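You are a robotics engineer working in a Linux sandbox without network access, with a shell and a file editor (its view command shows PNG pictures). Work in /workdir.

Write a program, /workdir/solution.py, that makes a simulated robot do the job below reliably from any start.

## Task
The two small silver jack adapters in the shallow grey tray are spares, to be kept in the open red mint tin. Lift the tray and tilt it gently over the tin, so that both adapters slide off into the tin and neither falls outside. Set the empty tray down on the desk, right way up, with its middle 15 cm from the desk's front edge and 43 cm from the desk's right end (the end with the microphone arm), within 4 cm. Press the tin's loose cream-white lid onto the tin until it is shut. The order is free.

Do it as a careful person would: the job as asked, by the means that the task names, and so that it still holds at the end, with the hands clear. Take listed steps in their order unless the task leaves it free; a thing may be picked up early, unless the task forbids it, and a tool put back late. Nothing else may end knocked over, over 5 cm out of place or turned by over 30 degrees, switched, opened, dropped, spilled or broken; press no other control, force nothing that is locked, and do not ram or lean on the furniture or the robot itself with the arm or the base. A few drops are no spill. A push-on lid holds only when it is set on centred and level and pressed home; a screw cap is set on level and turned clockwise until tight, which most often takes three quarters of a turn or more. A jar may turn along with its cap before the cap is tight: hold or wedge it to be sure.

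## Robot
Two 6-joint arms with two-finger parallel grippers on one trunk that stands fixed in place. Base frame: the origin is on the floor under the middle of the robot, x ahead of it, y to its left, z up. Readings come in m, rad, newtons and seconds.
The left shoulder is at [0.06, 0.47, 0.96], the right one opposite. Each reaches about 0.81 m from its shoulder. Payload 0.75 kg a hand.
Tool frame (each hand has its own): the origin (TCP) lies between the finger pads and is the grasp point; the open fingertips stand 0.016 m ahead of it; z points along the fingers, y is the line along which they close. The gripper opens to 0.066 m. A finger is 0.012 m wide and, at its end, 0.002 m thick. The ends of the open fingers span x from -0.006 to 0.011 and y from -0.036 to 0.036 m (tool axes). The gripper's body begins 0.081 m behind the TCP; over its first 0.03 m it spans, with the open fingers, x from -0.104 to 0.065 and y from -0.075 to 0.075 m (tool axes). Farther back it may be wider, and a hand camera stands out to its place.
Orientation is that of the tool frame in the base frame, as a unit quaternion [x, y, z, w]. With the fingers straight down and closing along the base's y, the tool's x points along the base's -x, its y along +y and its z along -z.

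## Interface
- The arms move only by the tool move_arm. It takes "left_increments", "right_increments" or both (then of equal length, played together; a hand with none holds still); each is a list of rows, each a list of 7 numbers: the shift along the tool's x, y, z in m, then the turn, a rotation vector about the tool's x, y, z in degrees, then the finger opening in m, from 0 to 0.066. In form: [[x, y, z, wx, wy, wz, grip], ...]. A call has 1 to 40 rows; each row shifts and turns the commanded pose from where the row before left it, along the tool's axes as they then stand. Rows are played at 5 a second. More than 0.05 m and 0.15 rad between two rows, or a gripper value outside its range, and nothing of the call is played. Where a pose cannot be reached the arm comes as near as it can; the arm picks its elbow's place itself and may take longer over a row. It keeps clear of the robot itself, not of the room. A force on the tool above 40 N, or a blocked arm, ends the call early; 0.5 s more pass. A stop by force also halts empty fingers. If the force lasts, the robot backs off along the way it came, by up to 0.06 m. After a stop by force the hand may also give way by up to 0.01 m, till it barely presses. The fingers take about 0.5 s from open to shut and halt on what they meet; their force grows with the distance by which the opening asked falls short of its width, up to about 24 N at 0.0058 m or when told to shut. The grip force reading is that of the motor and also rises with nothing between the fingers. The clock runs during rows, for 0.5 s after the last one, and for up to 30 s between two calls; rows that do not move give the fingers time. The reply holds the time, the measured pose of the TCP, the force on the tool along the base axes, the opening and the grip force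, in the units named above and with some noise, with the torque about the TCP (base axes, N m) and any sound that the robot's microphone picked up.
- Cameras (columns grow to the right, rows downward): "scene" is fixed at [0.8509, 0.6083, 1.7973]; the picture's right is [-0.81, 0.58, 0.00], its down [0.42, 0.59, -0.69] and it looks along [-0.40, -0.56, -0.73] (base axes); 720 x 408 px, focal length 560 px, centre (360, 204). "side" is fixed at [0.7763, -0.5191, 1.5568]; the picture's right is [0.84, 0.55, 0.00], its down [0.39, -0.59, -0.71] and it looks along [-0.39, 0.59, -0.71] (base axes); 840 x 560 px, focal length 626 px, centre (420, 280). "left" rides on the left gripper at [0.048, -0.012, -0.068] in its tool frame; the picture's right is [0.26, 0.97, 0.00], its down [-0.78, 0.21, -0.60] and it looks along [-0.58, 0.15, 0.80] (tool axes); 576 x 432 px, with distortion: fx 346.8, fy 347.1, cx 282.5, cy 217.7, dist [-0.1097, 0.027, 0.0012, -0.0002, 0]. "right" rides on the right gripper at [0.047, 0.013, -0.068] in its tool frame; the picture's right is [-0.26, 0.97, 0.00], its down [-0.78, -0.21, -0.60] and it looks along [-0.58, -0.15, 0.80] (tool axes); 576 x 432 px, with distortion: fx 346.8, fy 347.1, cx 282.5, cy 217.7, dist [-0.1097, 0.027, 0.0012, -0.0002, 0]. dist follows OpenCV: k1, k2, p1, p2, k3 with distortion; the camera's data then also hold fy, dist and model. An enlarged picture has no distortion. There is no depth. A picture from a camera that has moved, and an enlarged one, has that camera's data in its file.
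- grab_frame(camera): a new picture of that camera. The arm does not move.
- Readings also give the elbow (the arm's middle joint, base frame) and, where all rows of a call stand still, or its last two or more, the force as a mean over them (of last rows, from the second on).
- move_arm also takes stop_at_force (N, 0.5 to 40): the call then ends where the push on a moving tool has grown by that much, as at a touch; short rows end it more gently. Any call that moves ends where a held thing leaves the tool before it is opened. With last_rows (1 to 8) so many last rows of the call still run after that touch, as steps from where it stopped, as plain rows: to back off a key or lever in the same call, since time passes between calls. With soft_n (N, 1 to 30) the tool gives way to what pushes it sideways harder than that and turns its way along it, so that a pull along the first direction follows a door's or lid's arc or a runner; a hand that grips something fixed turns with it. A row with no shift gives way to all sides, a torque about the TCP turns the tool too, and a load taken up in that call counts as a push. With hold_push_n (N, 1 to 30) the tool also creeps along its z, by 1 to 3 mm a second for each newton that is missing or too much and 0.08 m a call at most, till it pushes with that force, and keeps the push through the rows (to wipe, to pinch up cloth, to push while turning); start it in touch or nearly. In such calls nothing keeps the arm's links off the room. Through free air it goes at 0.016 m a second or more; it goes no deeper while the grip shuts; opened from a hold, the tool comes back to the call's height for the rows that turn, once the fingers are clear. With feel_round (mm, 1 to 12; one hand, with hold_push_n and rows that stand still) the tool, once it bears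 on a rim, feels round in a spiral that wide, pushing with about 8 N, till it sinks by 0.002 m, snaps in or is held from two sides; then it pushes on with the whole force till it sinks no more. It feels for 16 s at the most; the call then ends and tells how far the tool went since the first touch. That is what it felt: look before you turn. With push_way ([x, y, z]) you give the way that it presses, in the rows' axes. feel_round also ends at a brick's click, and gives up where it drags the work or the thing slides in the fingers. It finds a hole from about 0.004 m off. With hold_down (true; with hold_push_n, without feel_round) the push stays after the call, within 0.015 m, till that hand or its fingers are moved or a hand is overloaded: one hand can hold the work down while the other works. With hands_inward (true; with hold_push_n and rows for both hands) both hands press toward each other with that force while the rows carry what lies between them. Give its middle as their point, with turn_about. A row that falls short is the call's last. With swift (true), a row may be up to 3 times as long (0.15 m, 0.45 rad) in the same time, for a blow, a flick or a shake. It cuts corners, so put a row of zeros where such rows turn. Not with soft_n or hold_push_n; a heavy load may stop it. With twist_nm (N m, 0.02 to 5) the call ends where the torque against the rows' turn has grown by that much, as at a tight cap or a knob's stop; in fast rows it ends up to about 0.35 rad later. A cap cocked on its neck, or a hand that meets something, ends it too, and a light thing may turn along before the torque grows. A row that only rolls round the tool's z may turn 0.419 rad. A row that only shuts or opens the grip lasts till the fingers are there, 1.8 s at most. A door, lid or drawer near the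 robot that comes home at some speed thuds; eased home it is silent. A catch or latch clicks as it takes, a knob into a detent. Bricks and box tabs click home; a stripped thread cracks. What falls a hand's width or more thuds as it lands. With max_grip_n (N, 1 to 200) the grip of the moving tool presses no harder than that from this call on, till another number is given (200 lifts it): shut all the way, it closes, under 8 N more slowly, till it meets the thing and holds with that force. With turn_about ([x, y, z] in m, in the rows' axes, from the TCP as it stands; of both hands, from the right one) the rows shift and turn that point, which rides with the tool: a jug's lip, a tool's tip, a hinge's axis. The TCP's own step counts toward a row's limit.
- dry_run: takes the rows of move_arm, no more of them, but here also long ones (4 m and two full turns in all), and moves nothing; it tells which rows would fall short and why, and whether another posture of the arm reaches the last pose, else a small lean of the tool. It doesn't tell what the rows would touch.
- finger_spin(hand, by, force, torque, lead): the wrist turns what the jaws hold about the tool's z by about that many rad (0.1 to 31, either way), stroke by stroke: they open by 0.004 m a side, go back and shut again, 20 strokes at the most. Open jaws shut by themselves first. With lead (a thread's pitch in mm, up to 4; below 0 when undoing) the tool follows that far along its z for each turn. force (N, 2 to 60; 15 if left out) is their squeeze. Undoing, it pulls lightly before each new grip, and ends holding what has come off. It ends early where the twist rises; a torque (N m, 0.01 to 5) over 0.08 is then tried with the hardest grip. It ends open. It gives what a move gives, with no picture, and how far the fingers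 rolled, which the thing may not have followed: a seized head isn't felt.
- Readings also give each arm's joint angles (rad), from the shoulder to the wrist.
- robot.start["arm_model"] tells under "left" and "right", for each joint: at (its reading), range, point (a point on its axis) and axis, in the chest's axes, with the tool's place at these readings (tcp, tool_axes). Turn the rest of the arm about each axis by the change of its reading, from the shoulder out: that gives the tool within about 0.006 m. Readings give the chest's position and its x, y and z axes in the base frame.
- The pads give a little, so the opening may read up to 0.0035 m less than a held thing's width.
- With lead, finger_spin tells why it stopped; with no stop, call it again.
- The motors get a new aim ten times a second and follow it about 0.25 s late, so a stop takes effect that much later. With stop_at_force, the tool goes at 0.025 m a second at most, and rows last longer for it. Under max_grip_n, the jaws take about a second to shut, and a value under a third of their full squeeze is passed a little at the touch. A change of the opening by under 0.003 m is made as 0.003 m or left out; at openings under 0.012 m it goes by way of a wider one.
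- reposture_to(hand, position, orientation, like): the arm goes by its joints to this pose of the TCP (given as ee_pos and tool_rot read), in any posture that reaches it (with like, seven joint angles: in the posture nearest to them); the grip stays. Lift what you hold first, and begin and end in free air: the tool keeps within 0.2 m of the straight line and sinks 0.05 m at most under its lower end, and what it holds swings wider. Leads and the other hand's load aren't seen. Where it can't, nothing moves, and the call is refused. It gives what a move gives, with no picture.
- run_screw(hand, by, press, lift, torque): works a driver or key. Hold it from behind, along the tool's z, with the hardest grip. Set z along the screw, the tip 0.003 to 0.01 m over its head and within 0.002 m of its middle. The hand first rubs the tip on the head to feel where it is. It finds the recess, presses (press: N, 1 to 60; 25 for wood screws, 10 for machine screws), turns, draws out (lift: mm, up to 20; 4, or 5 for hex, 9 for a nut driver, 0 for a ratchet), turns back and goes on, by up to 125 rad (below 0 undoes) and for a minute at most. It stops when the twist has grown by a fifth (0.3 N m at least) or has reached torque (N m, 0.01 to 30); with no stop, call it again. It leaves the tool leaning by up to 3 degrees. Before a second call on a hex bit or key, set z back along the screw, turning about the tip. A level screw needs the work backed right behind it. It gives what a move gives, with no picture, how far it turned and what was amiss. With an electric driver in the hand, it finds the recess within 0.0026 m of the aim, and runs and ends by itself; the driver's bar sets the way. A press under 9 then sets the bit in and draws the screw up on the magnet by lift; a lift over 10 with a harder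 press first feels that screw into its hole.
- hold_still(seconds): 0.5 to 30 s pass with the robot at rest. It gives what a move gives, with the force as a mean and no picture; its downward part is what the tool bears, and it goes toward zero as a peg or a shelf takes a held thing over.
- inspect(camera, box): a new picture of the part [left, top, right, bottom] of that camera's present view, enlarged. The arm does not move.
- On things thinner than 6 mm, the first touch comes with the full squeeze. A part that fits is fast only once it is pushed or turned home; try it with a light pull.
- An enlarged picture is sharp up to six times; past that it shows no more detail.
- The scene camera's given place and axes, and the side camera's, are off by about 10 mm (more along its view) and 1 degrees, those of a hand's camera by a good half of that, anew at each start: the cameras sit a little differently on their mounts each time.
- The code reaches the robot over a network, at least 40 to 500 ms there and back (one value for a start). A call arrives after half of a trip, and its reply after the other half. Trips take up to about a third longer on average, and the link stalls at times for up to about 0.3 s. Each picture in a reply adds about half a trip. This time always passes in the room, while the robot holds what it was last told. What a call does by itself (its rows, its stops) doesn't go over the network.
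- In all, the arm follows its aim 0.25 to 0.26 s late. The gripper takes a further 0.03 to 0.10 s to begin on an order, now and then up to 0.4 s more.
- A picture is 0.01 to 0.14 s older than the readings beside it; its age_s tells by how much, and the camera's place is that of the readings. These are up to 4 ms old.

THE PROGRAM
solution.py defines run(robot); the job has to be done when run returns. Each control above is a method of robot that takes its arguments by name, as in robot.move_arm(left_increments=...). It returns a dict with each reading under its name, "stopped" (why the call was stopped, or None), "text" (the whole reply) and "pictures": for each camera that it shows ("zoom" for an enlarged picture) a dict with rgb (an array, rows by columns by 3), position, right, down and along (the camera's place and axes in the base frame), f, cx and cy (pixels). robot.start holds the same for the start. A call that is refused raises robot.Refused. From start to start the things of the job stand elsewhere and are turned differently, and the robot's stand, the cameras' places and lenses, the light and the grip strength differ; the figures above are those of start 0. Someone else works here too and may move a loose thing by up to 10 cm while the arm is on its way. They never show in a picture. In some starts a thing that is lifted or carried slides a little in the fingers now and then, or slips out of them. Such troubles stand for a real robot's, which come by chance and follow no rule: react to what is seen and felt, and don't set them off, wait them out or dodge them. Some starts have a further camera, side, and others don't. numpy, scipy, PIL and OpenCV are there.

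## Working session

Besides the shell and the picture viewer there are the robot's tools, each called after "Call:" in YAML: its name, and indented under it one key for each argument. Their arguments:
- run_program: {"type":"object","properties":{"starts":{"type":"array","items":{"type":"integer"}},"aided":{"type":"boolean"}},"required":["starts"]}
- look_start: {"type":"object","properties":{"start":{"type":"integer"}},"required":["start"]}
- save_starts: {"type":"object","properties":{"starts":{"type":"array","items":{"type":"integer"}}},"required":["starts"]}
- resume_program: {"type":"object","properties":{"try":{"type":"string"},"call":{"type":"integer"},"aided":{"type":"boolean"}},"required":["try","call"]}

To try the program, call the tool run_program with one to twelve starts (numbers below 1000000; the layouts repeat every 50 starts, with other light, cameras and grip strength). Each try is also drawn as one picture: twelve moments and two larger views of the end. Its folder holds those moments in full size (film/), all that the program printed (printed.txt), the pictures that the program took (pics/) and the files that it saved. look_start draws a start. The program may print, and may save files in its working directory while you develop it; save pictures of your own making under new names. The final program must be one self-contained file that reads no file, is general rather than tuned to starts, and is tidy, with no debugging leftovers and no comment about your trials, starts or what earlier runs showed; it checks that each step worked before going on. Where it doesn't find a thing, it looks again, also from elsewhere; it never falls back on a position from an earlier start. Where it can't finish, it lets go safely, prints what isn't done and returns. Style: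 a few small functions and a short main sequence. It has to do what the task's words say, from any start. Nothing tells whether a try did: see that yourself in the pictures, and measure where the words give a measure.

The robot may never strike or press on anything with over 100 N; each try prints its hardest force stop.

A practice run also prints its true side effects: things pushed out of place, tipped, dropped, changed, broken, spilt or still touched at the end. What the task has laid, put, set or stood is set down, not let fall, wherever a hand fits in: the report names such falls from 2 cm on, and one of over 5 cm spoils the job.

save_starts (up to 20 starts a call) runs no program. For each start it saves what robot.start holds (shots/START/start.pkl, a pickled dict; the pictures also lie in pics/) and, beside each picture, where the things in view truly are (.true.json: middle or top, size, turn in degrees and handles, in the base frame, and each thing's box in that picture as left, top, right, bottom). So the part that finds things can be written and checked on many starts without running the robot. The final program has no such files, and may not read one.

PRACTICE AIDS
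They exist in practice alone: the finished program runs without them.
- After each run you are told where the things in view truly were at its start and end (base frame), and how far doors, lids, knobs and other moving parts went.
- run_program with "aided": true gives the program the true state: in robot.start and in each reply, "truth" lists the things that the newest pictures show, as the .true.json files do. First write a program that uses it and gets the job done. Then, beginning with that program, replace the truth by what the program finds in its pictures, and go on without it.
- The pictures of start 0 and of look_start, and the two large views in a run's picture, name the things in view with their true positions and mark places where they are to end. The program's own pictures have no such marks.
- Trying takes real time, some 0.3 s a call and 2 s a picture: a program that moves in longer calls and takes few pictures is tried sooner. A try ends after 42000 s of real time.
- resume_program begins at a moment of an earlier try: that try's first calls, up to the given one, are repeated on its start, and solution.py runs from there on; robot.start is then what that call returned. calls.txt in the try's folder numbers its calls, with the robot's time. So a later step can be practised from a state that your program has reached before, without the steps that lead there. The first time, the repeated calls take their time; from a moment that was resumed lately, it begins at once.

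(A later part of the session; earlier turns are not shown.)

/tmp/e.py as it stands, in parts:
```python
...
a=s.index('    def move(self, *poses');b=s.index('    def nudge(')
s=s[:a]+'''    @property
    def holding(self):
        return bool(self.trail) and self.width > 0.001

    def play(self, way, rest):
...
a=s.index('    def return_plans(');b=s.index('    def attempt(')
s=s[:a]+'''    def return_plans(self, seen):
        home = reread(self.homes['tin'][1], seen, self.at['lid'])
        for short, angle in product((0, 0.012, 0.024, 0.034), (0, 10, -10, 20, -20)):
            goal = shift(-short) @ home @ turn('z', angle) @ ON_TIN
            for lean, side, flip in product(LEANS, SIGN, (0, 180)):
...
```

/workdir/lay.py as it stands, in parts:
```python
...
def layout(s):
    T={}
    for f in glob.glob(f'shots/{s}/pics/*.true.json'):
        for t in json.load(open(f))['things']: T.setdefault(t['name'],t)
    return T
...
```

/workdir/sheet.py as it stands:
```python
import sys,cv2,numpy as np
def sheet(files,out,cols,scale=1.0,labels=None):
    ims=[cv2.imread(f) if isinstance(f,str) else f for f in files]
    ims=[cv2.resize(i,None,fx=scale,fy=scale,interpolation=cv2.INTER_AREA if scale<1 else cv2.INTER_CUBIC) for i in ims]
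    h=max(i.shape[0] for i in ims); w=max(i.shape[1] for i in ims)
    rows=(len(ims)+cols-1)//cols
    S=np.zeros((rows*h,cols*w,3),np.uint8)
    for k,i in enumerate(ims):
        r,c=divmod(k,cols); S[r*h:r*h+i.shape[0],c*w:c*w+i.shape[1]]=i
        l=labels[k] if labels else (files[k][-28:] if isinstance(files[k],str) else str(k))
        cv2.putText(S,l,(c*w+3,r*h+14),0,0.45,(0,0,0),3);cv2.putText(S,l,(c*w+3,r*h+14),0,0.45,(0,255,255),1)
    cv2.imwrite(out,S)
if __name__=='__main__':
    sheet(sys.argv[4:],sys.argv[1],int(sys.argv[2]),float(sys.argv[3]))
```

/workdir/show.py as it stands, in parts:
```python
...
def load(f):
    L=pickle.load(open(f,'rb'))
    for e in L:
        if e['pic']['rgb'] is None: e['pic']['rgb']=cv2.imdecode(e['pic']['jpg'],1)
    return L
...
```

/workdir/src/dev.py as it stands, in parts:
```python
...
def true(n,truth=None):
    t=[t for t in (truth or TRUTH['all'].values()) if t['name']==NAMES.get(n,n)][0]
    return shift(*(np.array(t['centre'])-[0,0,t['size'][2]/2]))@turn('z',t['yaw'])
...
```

View /workdir/runs/039_start8/film.png

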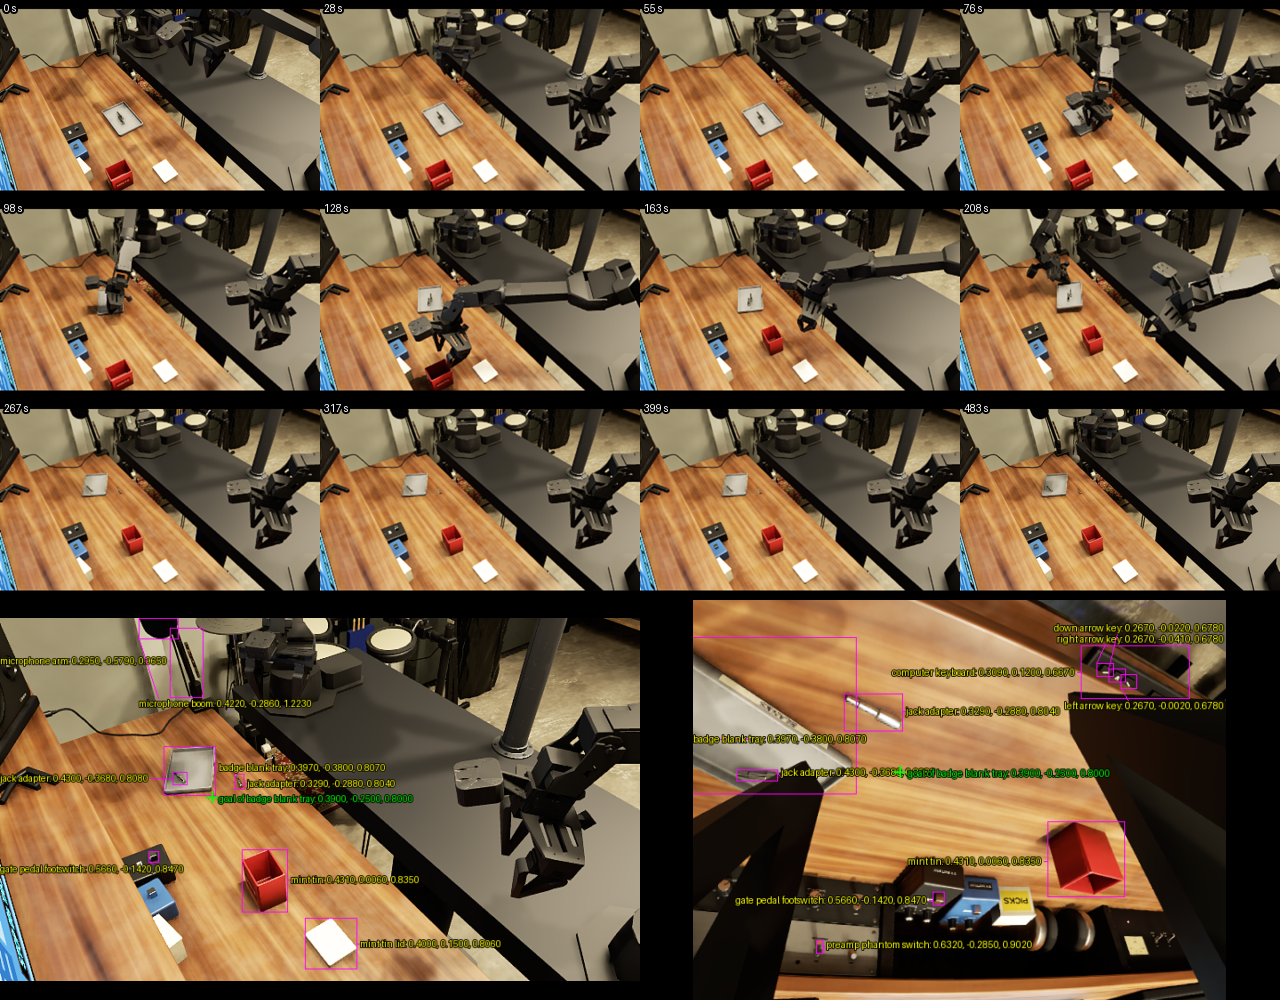

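```bash
cd /workdir/runs/039_start8; awk '$1>=110 && $1<=125' moves.txt | cut -c1-220; sed -n '110,125p' calls.txt | cut -c1-250
```

```text
110 r nudge<sink<touch_down pose 362.3,-323.0,819.1 cmd-pose -7,-5,-14 F [9, 0, 22] q [16, 25, 0, 109, 18, 66, 30] lag [0.4, 1.9, 0.6, -1.4, -0.9, 1.0] w 0.0296
111 r touch_down<g<take pose 362.1,-323.1,819.3 cmd-pose -4,-3,-7 F [-3, -1, 9] q [16, 25, 0, 109, 18, 66, 30] lag [0.1, 0.8, 0.4, -0.9, -0.2, 0.6] w 0.03
112 r set_fingers<grip<g pose 361.7,-323.7,819.4 cmd-pose -3,-3,-7 F [-1, -1, 10] q [16, 24, 0, 109, 18, 67, 31] lag [0.1, 0.8, 0.4, -0.7, -0.4, 0.3] w 0.0023
113 l watch_tin<tilt_tray<pour pose 339.7,191.2,1019.9 cmd-pose 5,-2,-1 F [-10, 7, -4] q [39, -13, 0, 119, 20, 40, -47] lag [0.2, 0.9, -0.6, -0.1, -0.5, 0.3] w 0.0659
116 r nudge<settle<lift pose 360.2,-324.2,844.7 cmd-pose 6,0,10 F [-3, 0, -12] q [16, 21, 0, 109, 17, 70, 32] lag [0.1, -1.5, -0.6, -0.7, 0.1, 0.2] w 0.0023
117 r lift<tilt_tray<pour pose 361.3,-324.0,846.8 cmd-pose 5,-0,8 F [3, 1, -10] q [16, 21, 0, 109, 17, 70, 32] lag [0.1, -1.3, -0.4, -0.6, -0.1, 0.0] w 0.0023
118 r nudge<follow<tilt_tray pose 348.5,-318.0,874.6 cmd-pose 0,0,4 F [15, 7, -4] q [31, 3, 0, 125, -8, 48, 61] lag [0.4, -1.0, 0.6, -1.0, -0.7, 0.8] w 0.0023
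119 r nudge<follow<tilt_tray pose 324.9,-303.7,891.5 cmd-pose -2,-2,-5 F [3, 2, 3] q [56, -2, 0, 138, -57, 49, 122] lag [0.3, 0.7, 0.6, -0.8, 0.0, 0.5] w 0.0023
120 r nudge<follow<tilt_tray pose 322.1,-307.1,956.7 cmd-pose 2,1,7 F [0, -1, -11] q [56, -11, 0, 132, -47, 60, 106] lag [-0.2, -0.8, -0.7, 0.2, 0.3, -0.8] w 0.0109
122 l park<clear<attempt pose 239.1,298.4,1021.8 cmd-pose 1,2,-2 F [8, -8, 4] q [44, -28, 0, 125, 0, 73, 4] lag [-0.0, 0.5, -0.1, 0.5, 0.5, -0.2] w 0.0659
123 r park<clear<attempt pose 219.1,-281.7,963.7 cmd-pose 1,2,6 F [0, 3, -10] q [53, -28, 0, 136, -4, 57, 15] lag [-0.2, -0.5, -0.8, 0.5, 0.6, -0.5] w 0.0659
124 r measure_desk<g<place_tray pose 141.9,-383.6,1192.2 cmd-pose 2,0,2 F [1, -4, -13] q [58, -41, 0, 98, -8, 118, 39] lag [-1.4, 0.7, -0.9, 0.4, 0.5, -1.0] w 0.0
110 197.7 s move_arm
111 198.9 s move_arm
112 201.0 s move_arm
113 203.8 s move_arm
114 204.3 s grab_frame
115 205.2 s inspect
116 207.8 s move_arm
117 209.0 s move_arm
118 211.6 s move_arm
119 214.2 s move_arm
120 216.2 s move_arm
121 217.8 s move_arm
122 220.4 s move_arm
123 224.0 s move_arm
124 227.8 s move_arm
125 228.3 s grab_frame
```

```bash
cd /workdir/runs; grep -l "held thing left" */printed.txt; grep -H "held thing left" */trace.txt | grep STOP | cut -c1-120; ls -d */ | wc -l; for d in 039_start*; do echo $d; grep -E "LIDON|TROUBLE|red_un|rings" $d/trace.txt | cut -c1-100 | head -8; done
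```

```text
019_start18/printed.txt
019_start20/printed.txt
020_start18/printed.txt
021_start18/printed.txt
022_start18/printed.txt
023_start20/printed.txt
028_start18/printed.txt
029_start18/printed.txt
032_start18/printed.txt
034_start20/printed.txt
035_start18/printed.txt
035_start20/printed.txt
039_start8/printed.txt
039_start8/trace.txt:121 STOP right elbow 132 stopped in row 1 (right hand): the held thing left the tool; the commanded
88
039_start1
210 #48 rings 6
262 LIDON 0,0,70/0,0,0
303 red_unchanged 0.88
039_start15
260 #55 rings 6
301 LIDON 0,0,71/0,0,0
344 red_unchanged 0.93
039_start28
218 #50 rings 7
264 LIDON 0,0,71/0,0,0
308 red_unchanged 0.96
039_start3
72 take TROUBLE the tin is not seen where it should be
230 #53 rings 6
273 LIDON 0,0,71/0,0,-1
320 red_unchanged 0.97
039_start31
220 #50 rings 6
270 LIDON 0,0,71/0,0,1
321 red_unchanged 0.93
039_start8
121 move TROUBLE the right arm has stopped in row 1 (right hand): the held thing left the tool; the 
135 measure_desk TROUBLE the tray and the edges of the desk are not seen together
148 measure_desk TROUBLE the tray and the edges of the desk are not seen together
161 measure_desk TROUBLE the tray and the edges of the desk are not seen together
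174 measure_desk TROUBLE the tray and the edges of the desk are not seen together
187 measure_desk TROUBLE the tray and the edges of the desk are not seen together
200 measure_desk TROUBLE the tray and the edges of the desk are not seen together
213 measure_desk TROUBLE the tray and the edges of the desk are not seen together
```

```bash
cd /workdir/runs; for d in 028_start18 029_start18 032_start18 034_start20 035_start18 035_start20 036_start18 036_start20 037_start18 037_start20; do echo == $d; cat $d/printed.txt | cut -c1-150 | head -4; grep -B4 -A1 -E "left the tool" $d/trace.txt | cut -c1-150 | head -8; done 2>&1 | head -120
```

```text
== 028_start18
Trouble: the right arm stopped: stopped in row 5 (right hand): the held thing left the tool; the commanded pose is now the measured one.
Trouble: the right arm stopped: stopped in row 1 (right hand): the held thing left the tool; the commanded pose is now the measured one.
Trouble: the right hand has missed its grasp.
Trouble: the right hand has missed its grasp.
38 #14 take tray 0.46 501,-125,797/0,-1,89 G -0,2,1 E 1,5,-3/-1
46 touch right 0,2,-1 5
47 grip right 0.0023
47 took tray right lean 20 to 489,-244,800/0,0,65
50 move TROUBLE the right arm stopped: stopped in row 5 (right hand): the held thing left the tool; the commanded pose is now the measured one
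57 #15 measure_desk tray 0.76 483,-158,791/1,-1,84 G -1,-1,-9 E -9,12,-9/0
--
64 #19 take tray 0.45 493,-163,799/1,-1,83 G -0,4,3 E 1,7,-1/-1
== 029_start18
the right arm stopped: stopped in row 1 (right hand): the held thing left the tool; the commanded pose is now the measured one
z807:47,-2,-17/0/w2.3 z815:47,-4,-16/1/w2.3 z820:47,-3,-17/1/w2.3 z826:47,-2,-18/1/w2.3 z834:47,-3,-18/1/w2.3 z834:47,-3,-18/1/w2.3 z831:47,-4,-18/1/w
grep: 029_start18/trace.txt: No such file or directory
== 032_start18
Trouble: the right arm stopped: stopped in row 6 (right hand): the held thing left the tool; the commanded pose is now the measured one.
Trouble: the tin is out of reach.
Trouble: the tin is out of reach.
Trouble: the tin is out of reach.
38 #14 take tray 0.38 518,-130,785/1,-2,89 G 17,-3,-11 E 18,-0,-15/-1
43 touch right 2,1,13 11
44 grip right 0.0023
44 took tray right lean 20 to 489,-244,800/0,0,65
48 move TROUBLE the right arm stopped: stopped in row 6 (right hand): the held thing left the tool; the commanded pose is now the measured one
48 pour TROUBLE the right arm stopped: stopped in row 6 (right hand): the held thing left the tool; the commanded pose is now the measured one
55 #15 measure_desk tray 0.76 486,-147,791/1,-1,84 G -0,-2,-9 E -9,11,-9/-0
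== 034_start20
Trouble: the tray is not seen where it should be.
Trouble: the right arm stopped: stopped in row 1 (right hand): the held thing left the tool; the commanded pose is now the measured one.
The job is done.
212 #52 take tray 0.35 373,-299,788/-0,4,64 G 7,-18,9 E 14,-21,-12/-0
220 touch right 0,1,2 6
221 grip right 0.0024
221 took tray right lean 20 to 400,-183,800/0,0,65
223 move TROUBLE the right arm stopped: stopped in row 1 (right hand): the held thing left the tool; the commanded pose is now the measured one
230 #53 measure_desk tray 0.73 357,-320,788/-0,3,63 G 3,0,-12 E 4,-37,-12/-1
== 035_start18
Trouble: the tray is not seen where it should be.
Trouble: the left arm stopped: stopped in row 1 (left hand): the held thing left the tool; the commanded pose is now the measured one.
Trouble: the left hand feels nothing to rest on.
Trouble: the left arm stopped: stopped in row 1 (left hand): the held thing left the tool; the commanded pose is now the measured one.
322 #67 examine lid 0.96 426,4,866/-2,-3,-95 G 6,-4,-4 E -2,1,-4/4
324 #68 take lid 0.92 427,-2,871/-3,-4,-95 G 1,-6,5 E -1,-6,1/4
329 grip left 0.052
329 took lid left lean 20 to 
332 move TROUBLE the left arm stopped: stopped in row 1 (left hand): the held thing left the tool; the commanded pose is now the measured one
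338 #69 examine lid 0.99 445,28,863/-2,-3,-100 G 7,-6,-7 E -3,-0,-7/4
--
403 #82 examine lid 0.96 443,27,866/-2,-3,-100 G 4,-1,-4 E -1,-1,-4/3
== 035_start20
Trouble: the right hand has missed its grasp.
Trouble: the right arm stopped: stopped in row 4 (right hand): the held thing left the tool; the commanded pose is now the measured one.
Trouble: the right arm stopped: stopped in row 4 (right hand): the held thing left the tool; the commanded pose is now the measured one.
Trouble: the tin is not seen where it should be.
57 #19 take tray 0.35 416,-98,786/1,3,89 G 9,-13,8 E 16,-17,-14/-1
68 touch right 0,-0,0 7
69 grip right 0.0024
69 took tray right lean 20 to 393,-198,800/0,0,65
73 move TROUBLE the right arm stopped: stopped in row 4 (right hand): the held thing left the tool; the commanded pose is now the measured one
80 #20 measure_desk tray 0.73 406,-124,771/2,3,89 G 14,2,-29 E 4,-37,-29/-1
--
87 #24 take tray 0.43 417,-104,785/2,4,89 G 14,-5,1 E 15,-17,-15/-1
== 036_start18
The job is done.
== 036_start20
Trouble: the tin is not seen where it should be.
The job is done.
== 037_start18
== 037_start20
```

```bash
cd /workdir/runs; for d in */; do n=$(ls $d/moves.txt 2>/dev/null); echo -n "${d%/} "; done; echo; cat ../lay.py | head -30
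```

```text
003_start0 004_start13 004_start18 004_start5 005_start1 005_start5 006_start39 007_start39 008_start39 009_start39 010_start0 010_start12 010_start2 010_start20 010_start29 010_start7 011_start0 011_start20 011_start33 011_start9 012_start39 013_start39 014_start3 015_start3 016_start3 017_start0 017_start18 017_start3 018_start3 019_start0 019_start12 019_start18 019_start20 019_start36 019_start6 020_start18 021_start18 022_start18 023_start20 024_start18 025_start18 026_start18 027_start18 028_start0 028_start18 028_start20 029_start18 030_start20 031_start20 032_start0 032_start18 032_start36 032_start38 033_start0 033_start18 033_start36 033_start38 034_start0 034_start18 034_start20 034_start36 034_start6 035_start18 035_start20 035_start25 035_start36 035_start38 035_start39 036_start18 036_start20 036_start25 036_start39 037_start0 037_start18 037_start20 037_start25 037_start38 037_start39 038_start0 038_start25 038_start38 038_start39 039_start1 039_start15 039_start28 039_start3 039_start31 039_start8 
import json,glob,os,pickle
import numpy as np
def layout(s):
    T={}
    for f in glob.glob(f'shots/{s}/pics/*.true.json'):
        for t in json.load(open(f))['things']: T.setdefault(t['name'],t)
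    return T
STARTS=[s for s in range(50) if os.path.exists(f'shots/{s}/start.pkl')]
if __name__=='__main__':
  for s in STARTS:
    T=layout(s);d=pickle.load(open(f'shots/{s}/start.pkl','rb'))
    t=T['mint tin'];print(s,T['studio desk']['top'][:2],'tin',t['centre'][:2],round(t['yaw']),'tray',T['badge blank tray']['centre'][:2],round(T['badge blank tray']['yaw']),'side' if 'side' in d['pictures'] else '-',np.round(d['left_ee_pos'],2),np.round(d['right_ee_pos'],2))
```

```bash
cd /workdir/runs; cat 029_start18/printed.txt | cut -c1-900; for p in 028_start18:50 032_start18:48 034_start20:223 035_start18:332 035_start20:73; do d=${p%:*}; n=${p#*:}; echo == $d; awk -v n=$n '$1>=n-4 && $1<=n+1' $d/moves.txt | cut -c1-170; sed -n "$((n-4)),$((n+1))p" $d/calls.txt | tr '\n' ';'; echo; done
```

```text
the right arm stopped: stopped in row 1 (right hand): the held thing left the tool; the commanded pose is now the measured one
z807:47,-2,-17/0/w2.3 z815:47,-4,-16/1/w2.3 z820:47,-3,-17/1/w2.3 z826:47,-2,-18/1/w2.3 z834:47,-3,-18/1/w2.3 z834:47,-3,-18/1/w2.3 z831:47,-4,-18/1/w2.3 z807:44,-3,-46/0/w0.0 z807:43,-2,-47/0/w0.0
== 028_start18
46 r touch_down<g<take pose 452.5,-126.5,823.5 cmd-pose -2,-3,-9 F [-9, -6, 5] q [35, 36, 0, 87, 23, 48, -68] lag [-0.2, 0.8, 0.4, 0.3, -0.3, -0.4] w 0.0302
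47 r set_fingers<grip<g pose 452.6,-126.3,823.9 cmd-pose -2,-3,-10 F [2, 2, 6] q [35, 36, 0, 87, 24, 48, -69] lag [0.0, 0.9, 0.2, -0.5, -0.1, 0.3] w 0.0023
48 r nudge<settle<lift pose 451.2,-128.1,847.2 cmd-pose 5,3,21 F [-1, 0, -11] q [35, 33, 0, 85, 22, 52, -67] lag [0.1, -2.2, -0.2, -0.3, -0.3, 0.0] w 0.0023
49 r lift<carry<place_tray pose 451.4,-127.9,847.9 cmd-pose 5,3,21 F [-1, -1, -11] q [35, 33, 0, 85, 22, 52, -67] lag [0.1, -2.2, -0.1, -0.3, -0.5, -0.0] w 0.0023
51 r set_fingers<let_go<clear pose 447.6,-194.8,856.9 cmd-pose -0,1,0 F [3, 0, 1] q [29, 23, 0, 101, 22, 42, -58] lag [0.0, -0.1, 0.2, 0.5, -0.2, -0.3] w 0.025
46 60.6 s move_arm;47 62.2 s move_arm;48 63.9 s move_arm;49 64.8 s move_arm;50 67.0 s move_arm;51 68.7 s move_arm;
== 032_start18
44 r set_fingers<grip<g pose 517.2,-204.3,822.3 cmd-pose -2,-5,-10 F [4, 4, 11] q [34, 34, 0, 90, -15, 39, 45] lag [-0.2, 0.9, 0.3, -0.3, 0.2, 0.1] w 0.0023
45 r nudge<settle<lift pose 514.6,-205.6,825.4 cmd-pose 8,2,24 F [0, 1, -11] q [34, 34, 0, 90, -14, 41, 44] lag [-0.2, -2.3, -0.4, -0.1, 0.0, 0.0] w 0.0023
46 r nudge<settle<lift pose 516.7,-204.3,833.5 cmd-pose 8,2,23 F [5, 3, -10] q [34, 33, 0, 89, -14, 41, 44] lag [-0.2, -2.1, -0.6, -0.6, -0.1, 0.5] w 0.0023
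47 r lift<carry<place_tray pose 517.1,-203.9,834.1 cmd-pose 8,2,23 F [4, 1, -9] q [34, 33, 0, 89, -14, 41, 44] lag [-0.2, -2.1, -0.5, -0.5, -0.1, 0.4] w 0.0023
49 r set_fingers<let_go<clear pose 480.1,-271.5,830.3 cmd-pose -1,0,-0 F [-3, -3, -2] q [31, 25, 0, 105, -21, 37, 63] lag [-0.0, -0.0, 0.1, 0.3, -0.1, -0.6] w 0.025
44 59.8 s move_arm;45 61.3 s move_arm;46 62.1 s move_arm;47 63.0 s move_arm;48 65.4 s move_arm;49 68.0 s move_arm;
== 034_start20
219 r nudge<sink<touch_down pose 403.0,-228.4,823.7 cmd-pose -3,-4,-13 F [-5, -4, 13] q [45, 24, 0, 107, -28, 48, 89] lag [-0.2, 1.7, 0.1, 0.3, -0.0, -0.0] w 0.0309
220 r touch_down<g<take pose 402.6,-228.7,823.8 cmd-pose -1,-3,-5 F [-2, -4, 6] q [45, 24, 0, 107, -28, 48, 89] lag [0.1, 0.7, 0.2, -0.7, 0.4, 0.5] w 0.0306
221 r set_fingers<grip<g pose 402.1,-228.4,824.1 cmd-pose -1,-4,-5 F [5, 4, 8] q [45, 24, 0, 108, -28, 48, 89] lag [0.0, 0.8, 0.1, -0.7, 0.4, 0.2] w 0.0024
222 r nudge<settle<lift pose 399.4,-229.2,835.8 cmd-pose 6,4,12 F [-1, -4, -9] q [45, 22, 0, 107, -26, 50, 88] lag [0.0, -1.2, -0.7, -0.6, 0.2, -0.2] w 0.0036
224 r set_fingers<let_go<clear pose 400.1,-229.0,836.7 cmd-pose -0,0,0 F [2, 1, 1] q [45, 22, 0, 107, -27, 50, 88] lag [-0.1, -0.0, 0.0, 0.2, -0.1, -0.2] w 0.0249
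219 297.1 s move_arm;220 298.0 s move_arm;221 299.7 s move_arm;222 300.9 s move_arm;223 302.0 s move_arm;224 303.6 s move_arm;
== 035_start18
328 l nudge<settle<take pose 429.2,23.5,890.5 cmd-pose 0,2,-7 F [-7, 5, 2] q [43, 41, 0, 63, 23, 65, -60] lag [0.1, 0.5, 0.1, 0.4, 0.0, -0.4] w 0.066
329 l set_fingers<grip<g pose 428.5,24.4,890.5 cmd-pose 1,1,-7 F [-15, 13, 1] q [43, 41, 0, 63, 23, 65, -60] lag [0.0, 0.5, 0.2, 0.3, -0.4, -0.3] w 0.052
331 l nudge<settle<lift pose 429.0,25.4,909.8 cmd-pose 2,-1,24 F [0, -1, -9] q [43, 41, 0, 60, 22, 69, -58] lag [-0.1, -2.6, 0.4, 0.2, -0.6, -0.3] w 0.052
333 l set_fingers<let_go<clear pose 429.5,24.1,922.6 cmd-pose 0,-0,-0 F [-10, 10, -4] q [43, 39, 0, 60, 22, 69, -58] lag [-0.0, 0.0, -0.0, 0.1, -0.1, -0.1] w 0.025
328 430.0 s move_arm;329 431.6 s move_arm;330 431.8 s grab_frame;331 433.5 s move_arm;332 435.2 s move_arm;333 436.8 s move_arm;
== 035_start20
69 r set_fingers<grip<g pose 414.1,-23.0,823.4 cmd-pose 0,-3,-6 F [-1, -1, 6] q [58, 47, 0, 64, -20, 63, 66] lag [-0.2, 0.6, 0.1, -0.1, 0.2, 0.1] w 0.0024
70 r nudge<settle<lift pose 412.0,-25.5,826.4 cmd-pose 6,5,25 F [-1, -2, -9] q [58, 47, 0, 63, -20, 64, 66] lag [-0.2, -2.3, -0.5, -0.2, -0.1, 0.0] w 0.0024
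71 r nudge<settle<lift pose 413.9,-22.7,833.4 cmd-pose 6,5,26 F [-2, -3, -11] q [58, 47, 0, 63, -19, 64, 66] lag [-0.1, -2.4, -0.1, -0.6, -0.5, 0.2] w 0.0024
72 r lift<carry<place_tray pose 413.8,-22.4,833.9 cmd-pose 6,4,25 F [-1, 0, -9] q [58, 47, 0, 63, -19, 64, 66] lag [-0.1, -2.4, -0.1, -0.6, -0.4, 0.1] w 0.0024
74 r set_fingers<let_go<clear pose 419.7,-69.2,840.7 cmd-pose -1,0,-0 F [-3, -7, 0] q [55, 41, 0, 73, -22, 62, 77] lag [-0.0, 0.0, -0.1, 0.3, 0.1, -0.2] w 0.0249
69 104.2 s move_arm;70 105.5 s move_arm;71 106.4 s move_arm;72 107.2 s move_arm;73 109.2 s move_arm;74 110.8 s move_arm;
```

```bash
cd /workdir/runs/039_start8; ls film pics | head -40; grep -n "" calls.txt | sed -n '1,3p'
```

```text
film:
00_0s.png
01_28s.png
02_55s.png
03_76s.png
04_98s.png
05_128s.png
06_163s.png
07_208s.png
08_267s.png
09_317s.png
10_399s.png
11_483s.png

pics:
000_left.json
000_left.png
000_right.json
000_right.png
000_scene.json
000_scene.png
000_side.json
000_side.png
002_right.json
002_right.png
005_left.json
005_left.png
007_right.json
007_right.png
008_zoom.json
008_zoom.png
012_right.json
012_right.png
013_zoom.json
013_zoom.png
015_right.json
015_right.png
016_zoom.json
016_zoom.png
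019_right.json
1:1 2.6 s move_arm
2:2 3.1 s grab_frame
3:3 5.7 s move_arm
```

```bash
cd /workdir; cat pick.py show.py; python3 pick.py 039_start8 25,27,29 3 0.9; ls runs/039_start8/pics | sed -n '95,125p' | tr '\n' ' '
```

```text
from show import *
L=logs(sys.argv[1])[0][1];ims=[];lab=[]
for i in map(int,sys.argv[2].split(',')):
    e=L[i];im=bgr(e)
    if 'T' in e: overlay(im,pic(e),SH[e['shape']],e['T'])
    ims.append(im);lab.append(f"{i} {e['tag']} {e.get('seen',0):.2f}")
sheet(ims,'v/a.png',int(sys.argv[3]),float(sys.argv[4]),lab)
from libdev import *
from sheet import sheet
import glob,sys
def load(f):
    L=pickle.load(open(f,'rb'))
    for e in L:
        if e['pic']['rgb'] is None: e['pic']['rgb']=cv2.imdecode(e['pic']['jpg'],1)
    return L
def logs(pat): return [(d.split('/')[-1],load(d+'/log.pkl')) for d in sorted(glob.glob('runs/'+pat)) if glob.glob(d+'/log.pkl')]
def pic(e): p=Picture(e['pic']);p.pose=e['pose'];return p
def bgr(e): return np.ascontiguousarray(e['pic']['rgb'][:,:,::-1])
def overlay(im,p,shape,T,col=(255,0,0)):
    X,N=trace(p,tray_edges(p,T) if shape is TRAY else silhouette(p,shape.hulls[0],T),T,shape.length/30)
    for u in p.project(apply(T,X)): cv2.circle(im,tuple(np.round(u*8).astype(int).tolist()),8,col,-1,cv2.LINE_AA,3)
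    return im
SH={s.name:s for s in(TIN,LID,TRAY)};SH['tilted']=TILTED_TRAY
if __name__=='__main__':
    ims,lab=[],[]
    for n,L in logs(sys.argv[1]):
        for i,e in enumerate(L):
            if any(t in e['tag'] for t in sys.argv[2].split(',')):
                im=bgr(e)
                if 'T' in e: overlay(im,pic(e),SH[e['shape']],e['T'])
                ims.append(im);lab.append(f"{n[4:]} {i} {e['tag']} {e.get('seen',0):.2f}")
    k=int(sys.argv[5]) if len(sys.argv)>5 else 0
    sheet(ims[k:k+24],'v/a.png',int(sys.argv[3]),float(sys.argv[4]),lab[k:k+24]);print(len(ims))
159_zoom.json 159_zoom.png 160_zoom.json 160_zoom.png 162_right.json 162_right.png 163_zoom.json 163_zoom.png 164_zoom.json 164_zoom.png 168_right.json 168_right.png 169_zoom.json 169_zoom.png 170_zoom.json 170_zoom.png 172_right.json 172_right.png 173_zoom.json 173_zoom.png 174_zoom.json 174_zoom.png 177_right.json 177_right.png 178_zoom.json 178_zoom.png 179_zoom.json 179_zoom.png 183_right.json 183_right.png 184_zoom.json 
```

View /workdir/v/a.png

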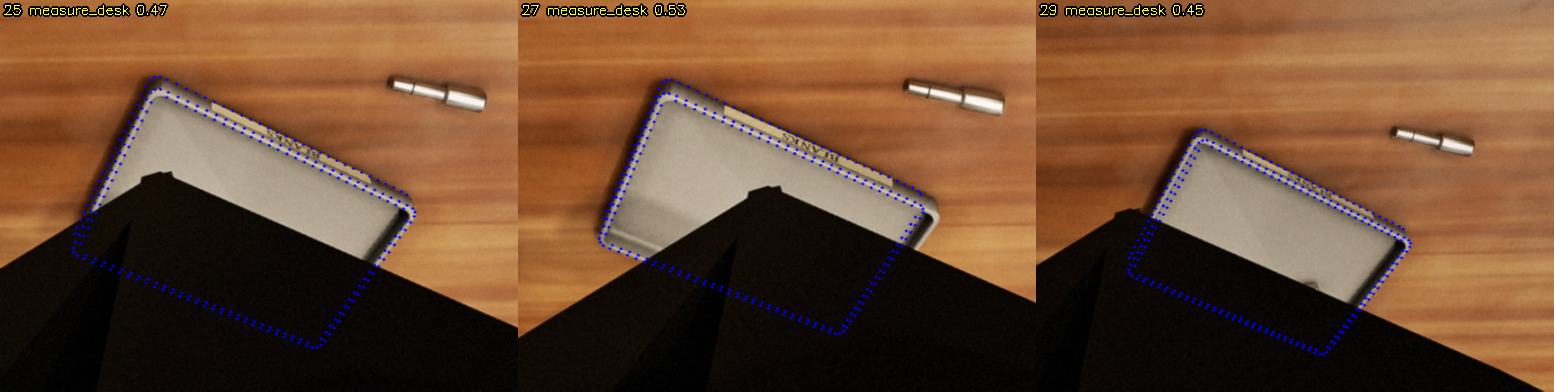

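```bash
cd /workdir; cat src/exp11.py src/exp12.py ed.py; python3 - <<'E'
from lay import *
for s in (0,8,20,33):
    T=layout(s)
    print([t for f in glob.glob(f'shots/{s}/pics/*scene.true.json') for t in json.load(open(f))['things'] if 'adapter' in t['name']])
T=layout(8)
for n,t in T.items():
    c=t.get('centre') or t.get('top')
    if c[2]>0.79 and c[2]<1.0: print(n,c,t.get('size'))
E
```

```text
def run(robot):
    robot=Spy(robot);robot.start=dict(robot.hold_still(seconds=.5),pictures={s:robot.grab_frame(camera=s)["pictures"][s] for s in SIGN});job=Job(robot)
    t=true('tin',robot.grab_frame(camera='scene')['truth']);print(show(t))
    for side,yaw in (('right',0),('left',180)):
        arm=job.use(side);arm.opening=OPEN
        arm.move(arm.viewpoint(t@shift(z=.035)))
        P=shift(*t[:3,3])@shift(z=.22)@turn('z',yaw)@turn('x',180)@inv(arm.mount)
        arm.move(P);arm.settle(P,.004,.01);arm.move(rest=2)
        p=arm.look();keep('above',p)
        p=arm.look(TIN,t,.02);T,q=fit(p,TIN,t,.02);keep('above',p,T=T,shape='tin',seen=q);print(q,show(T))
    dump()
VIEWS={'B':((.19,.2,.21),(0,-.02,.15)),'C':((.11,.26,.19),(0,-.02,.15)),'D':((.24,.15,.24),(0,-.03,.16))}
def tilt_tray(self,home,along):
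    eye,arm=self.arms['left'],self.arms['right']
    place,grasp=facing(self.at['tin'],WORK),POUR_GRASP;p0=place
    go=lambda v:eye.move(eye.aimed(apply(p0,VIEWS[v][0]),apply(p0,VIEWS[v][1])),rest=2)
    tins={}
    for v in VIEWS: go(v);tins[v]=find(eye,TIN,p0,.05)
    place=shift(z=home[2,3]-DESK+.01)@facing(self.right_tin,WORK)
    arm.lift()
    arm.follow(*(T@grasp for T in pour_way(home,place,TILTS[0])[1:]))
    for k,angle in enumerate(TILTS):
        goal=place@pouring(angle,along)@grasp
        arm.nudge(goal,speed=.05 if angle<80 else .025);arm.settle(goal,within=.003);arm.move(rest=2)
        for v in list(VIEWS)[::1 if k%2 else -1]:
            if angle in (70,93,114) and v!='B': continue
            go(v)
            pt=eye.look(TIN,tins[v],.03);e1=dict(pic=TRUTH['pic'],pose=pt.pose)
            guess=tins[v]@inv(place)@arm.pose@inv(grasp)
            pr=eye.look(TILTED_TRAY,guess,.03)
            keep('view',pr,view=v,angle=angle,tinpic=e1,tin=tins[v],guess=guess,tool=arm.pose,place=place,along=along)
        t=TRUTH['all']['badge blank tray'];tin=facing(true('tin'),WORK)
        tray=shift(*apply(inv(tin),t['centre']))@turn('x',-t['tilt'])@shift(z=-.007)
        say('TRUE',angle,show(tray),'err',mm(apply(tray,(0,.0475,.014))-apply(pouring(angle,along),(0,.0475,.014))),'kin',mm(np.array(t['centre'])-apply(arm.pose@inv(POUR_GRASP),(0,0,.007))),t['yaw'],[mm(apply(inv(tin),x['centre'])) for x in TRUTH['last'] if x['name']=='jack adapter'])
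        place=shift(*(arm.pose-place@tray@grasp)[:3,3])@place
        grasp=inv(place@tray)@arm.pose
OUT=open('trace.txt','w')
def say(*a): print(TRUTH.get('call'),*a,file=OUT,flush=True)
def mm(v): return ','.join('%.0f'%(x*1000) for x in v)
def show(T): return mm(T[:3,3])+'/'+','.join('%.0f'%a for a in Rotation.from_matrix(T[:3,:3]).as_euler('xyz',degrees=True))
def run(robot):
    job=Job(Spy(robot))
    def pour():
        job.place_tray();job.ready_tin();left=job.at['tin']
        job.examine(job.use('right'),TIN);job.right_tin=job.at['tin'];job.at['tin']=left
        say('TINS',show(left),show(job.right_tin),show(true('tin')))
        _,tray=job.take(TRAY,job.pour_plans);tilt_tray(job,tray,job.along)
    try: job.attempt(job.survey) and job.attempt(pour,3)
    finally: dump()
def sub(f,a,b):
    f='/workdir/src/'+f
    s=open(f).read(); assert s.count(a)==1,(f,a,s.count(a)); open(f,'w').write(s.replace(a,b))
[{'name': 'jack adapter', 'centre': [0.5, -0.196, 0.809], 'size': [0.046, 0.009, 0.01], 'yaw': -90.0, 'tilt': 1, 'foot_top_z': [0.803, 0.814], 'box': [271, 229, 283, 243]}, {'name': 'jack adapter', 'centre': [0.509, -0.171, 0.809], 'size': [0.046, 0.009, 0.01], 'yaw': -90.0, 'tilt': 1, 'foot_top_z': [0.803, 0.814], 'box': [273, 237, 286, 252]}]
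[{'name': 'jack adapter', 'centre': [0.4, -0.146, 0.809], 'size': [0.046, 0.009, 0.01], 'yaw': -90.0, 'tilt': 1, 'foot_top_z': [0.803, 0.814], 'box': [262, 230, 279, 249]}, {'name': 'jack adapter', 'centre': [0.409, -0.121, 0.809], 'size': [0.046, 0.009, 0.01], 'yaw': -90.0, 'tilt': 1, 'foot_top_z': [0.803, 0.814], 'box': [265, 241, 281, 260]}]
[{'name': 'jack adapter', 'centre': [0.4, -0.096, 0.809], 'size': [0.046, 0.009, 0.01], 'yaw': -90.0, 'tilt': 1, 'foot_top_z': [0.803, 0.814], 'box': [253, 257, 266, 275]}, {'name': 'jack adapter', 'centre': [0.409, -0.071, 0.809], 'size': [0.046, 0.009, 0.01], 'yaw': -90.0, 'tilt': 1, 'foot_top_z': [0.803, 0.814], 'box': [254, 266, 267, 285]}]
[{'name': 'jack adapter', 'centre': [0.45, -0.096, 0.809], 'size': [0.046, 0.009, 0.01], 'yaw': -90.0, 'tilt': 1, 'foot_top_z': [0.803, 0.814], 'box': [380, 314, 396, 332]}, {'name': 'jack adapter', 'centre': [0.459, -0.071, 0.809], 'size': [0.046, 0.009, 0.01], 'yaw': -90.0, 'tilt': 1, 'foot_top_z': [0.803, 0.814], 'box': [391, 308, 406, 326]}]
badge blank tray [0.4, -0.13, 0.807] [0.15, 0.1, 0.014]
mint tin [0.53, 0.101, 0.835] [0.065, 0.05, 0.07]
jack adapter [0.4, -0.146, 0.809] [0.046, 0.009, 0.01]
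studio desk [0.42, 0.04, 0.8] [1.36, 0.34]
mint tin lid [0.4, 0.15, 0.806] [0.068, 0.053, 0.012]
gate pedal footswitch [0.566, -0.142, 0.847] None
headphones [0.421, 0.395, 0.842] [0.178, 0.194, 0.09]
chorus pedal footswitch [0.596, -0.067, 0.847] None
preamp power switch [0.632, -0.239, 0.911] None
gate pedal [0.6, -0.145, 0.82] [0.066, 0.115, 0.04]
```

View /workdir/runs/039_start8/film/11_483s.png

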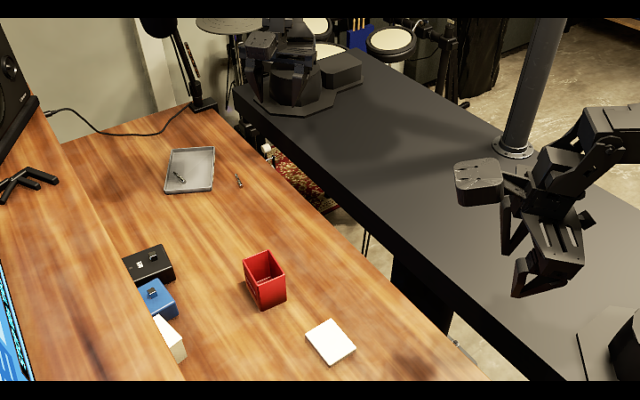

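```bash
cd /workdir; cat runs/039_start8/pics/162_right.json | head -50 | tr -d ' \n'; echo; cat > t61.py <<'E'
from show import *
import json,os
def loadpic(f):
    d=json.load(open(f[:-4]+'.json'));d['rgb']=cv2.imread(f)[:,:,::-1].copy();return d
fs=sorted(glob.glob('runs/039_start8/pics/*_right.png'))
print(len(fs),[os.path.basename(f)[:3] for f in fs])
ims=[cv2.imread(f) for f in fs[2:5]+fs[8:11]]
sheet(ims,'v/a.png',3,0.9,[os.path.basename(f) for f in fs[2:5]+fs[8:11]])
E
python3 t61.py
```

```text
{"position":[0.1081,-0.4244,1.2558],"right":[-0.0012,1.0,0.006],"down":[0.7372,-0.0031,0.6757],"along":[0.6757,0.0053,-0.7371],"f":346.8,"cx":282.5,"cy":217.7,"fy":347.1,"dist":[-0.1097,0.027,0.0012,-0.0002,0],"model":"radial","age_s":0.041}
40 ['000', '002', '007', '012', '015', '019', '037', '039', '043', '079', '081', '119', '122', '153', '158', '162', '168', '172', '177', '183', '187', '192', '197', '202', '206', '212', '216', '221', '226', '231', '235', '241', '245', '249', '255', '259', '263', '269', '273', '278']
```

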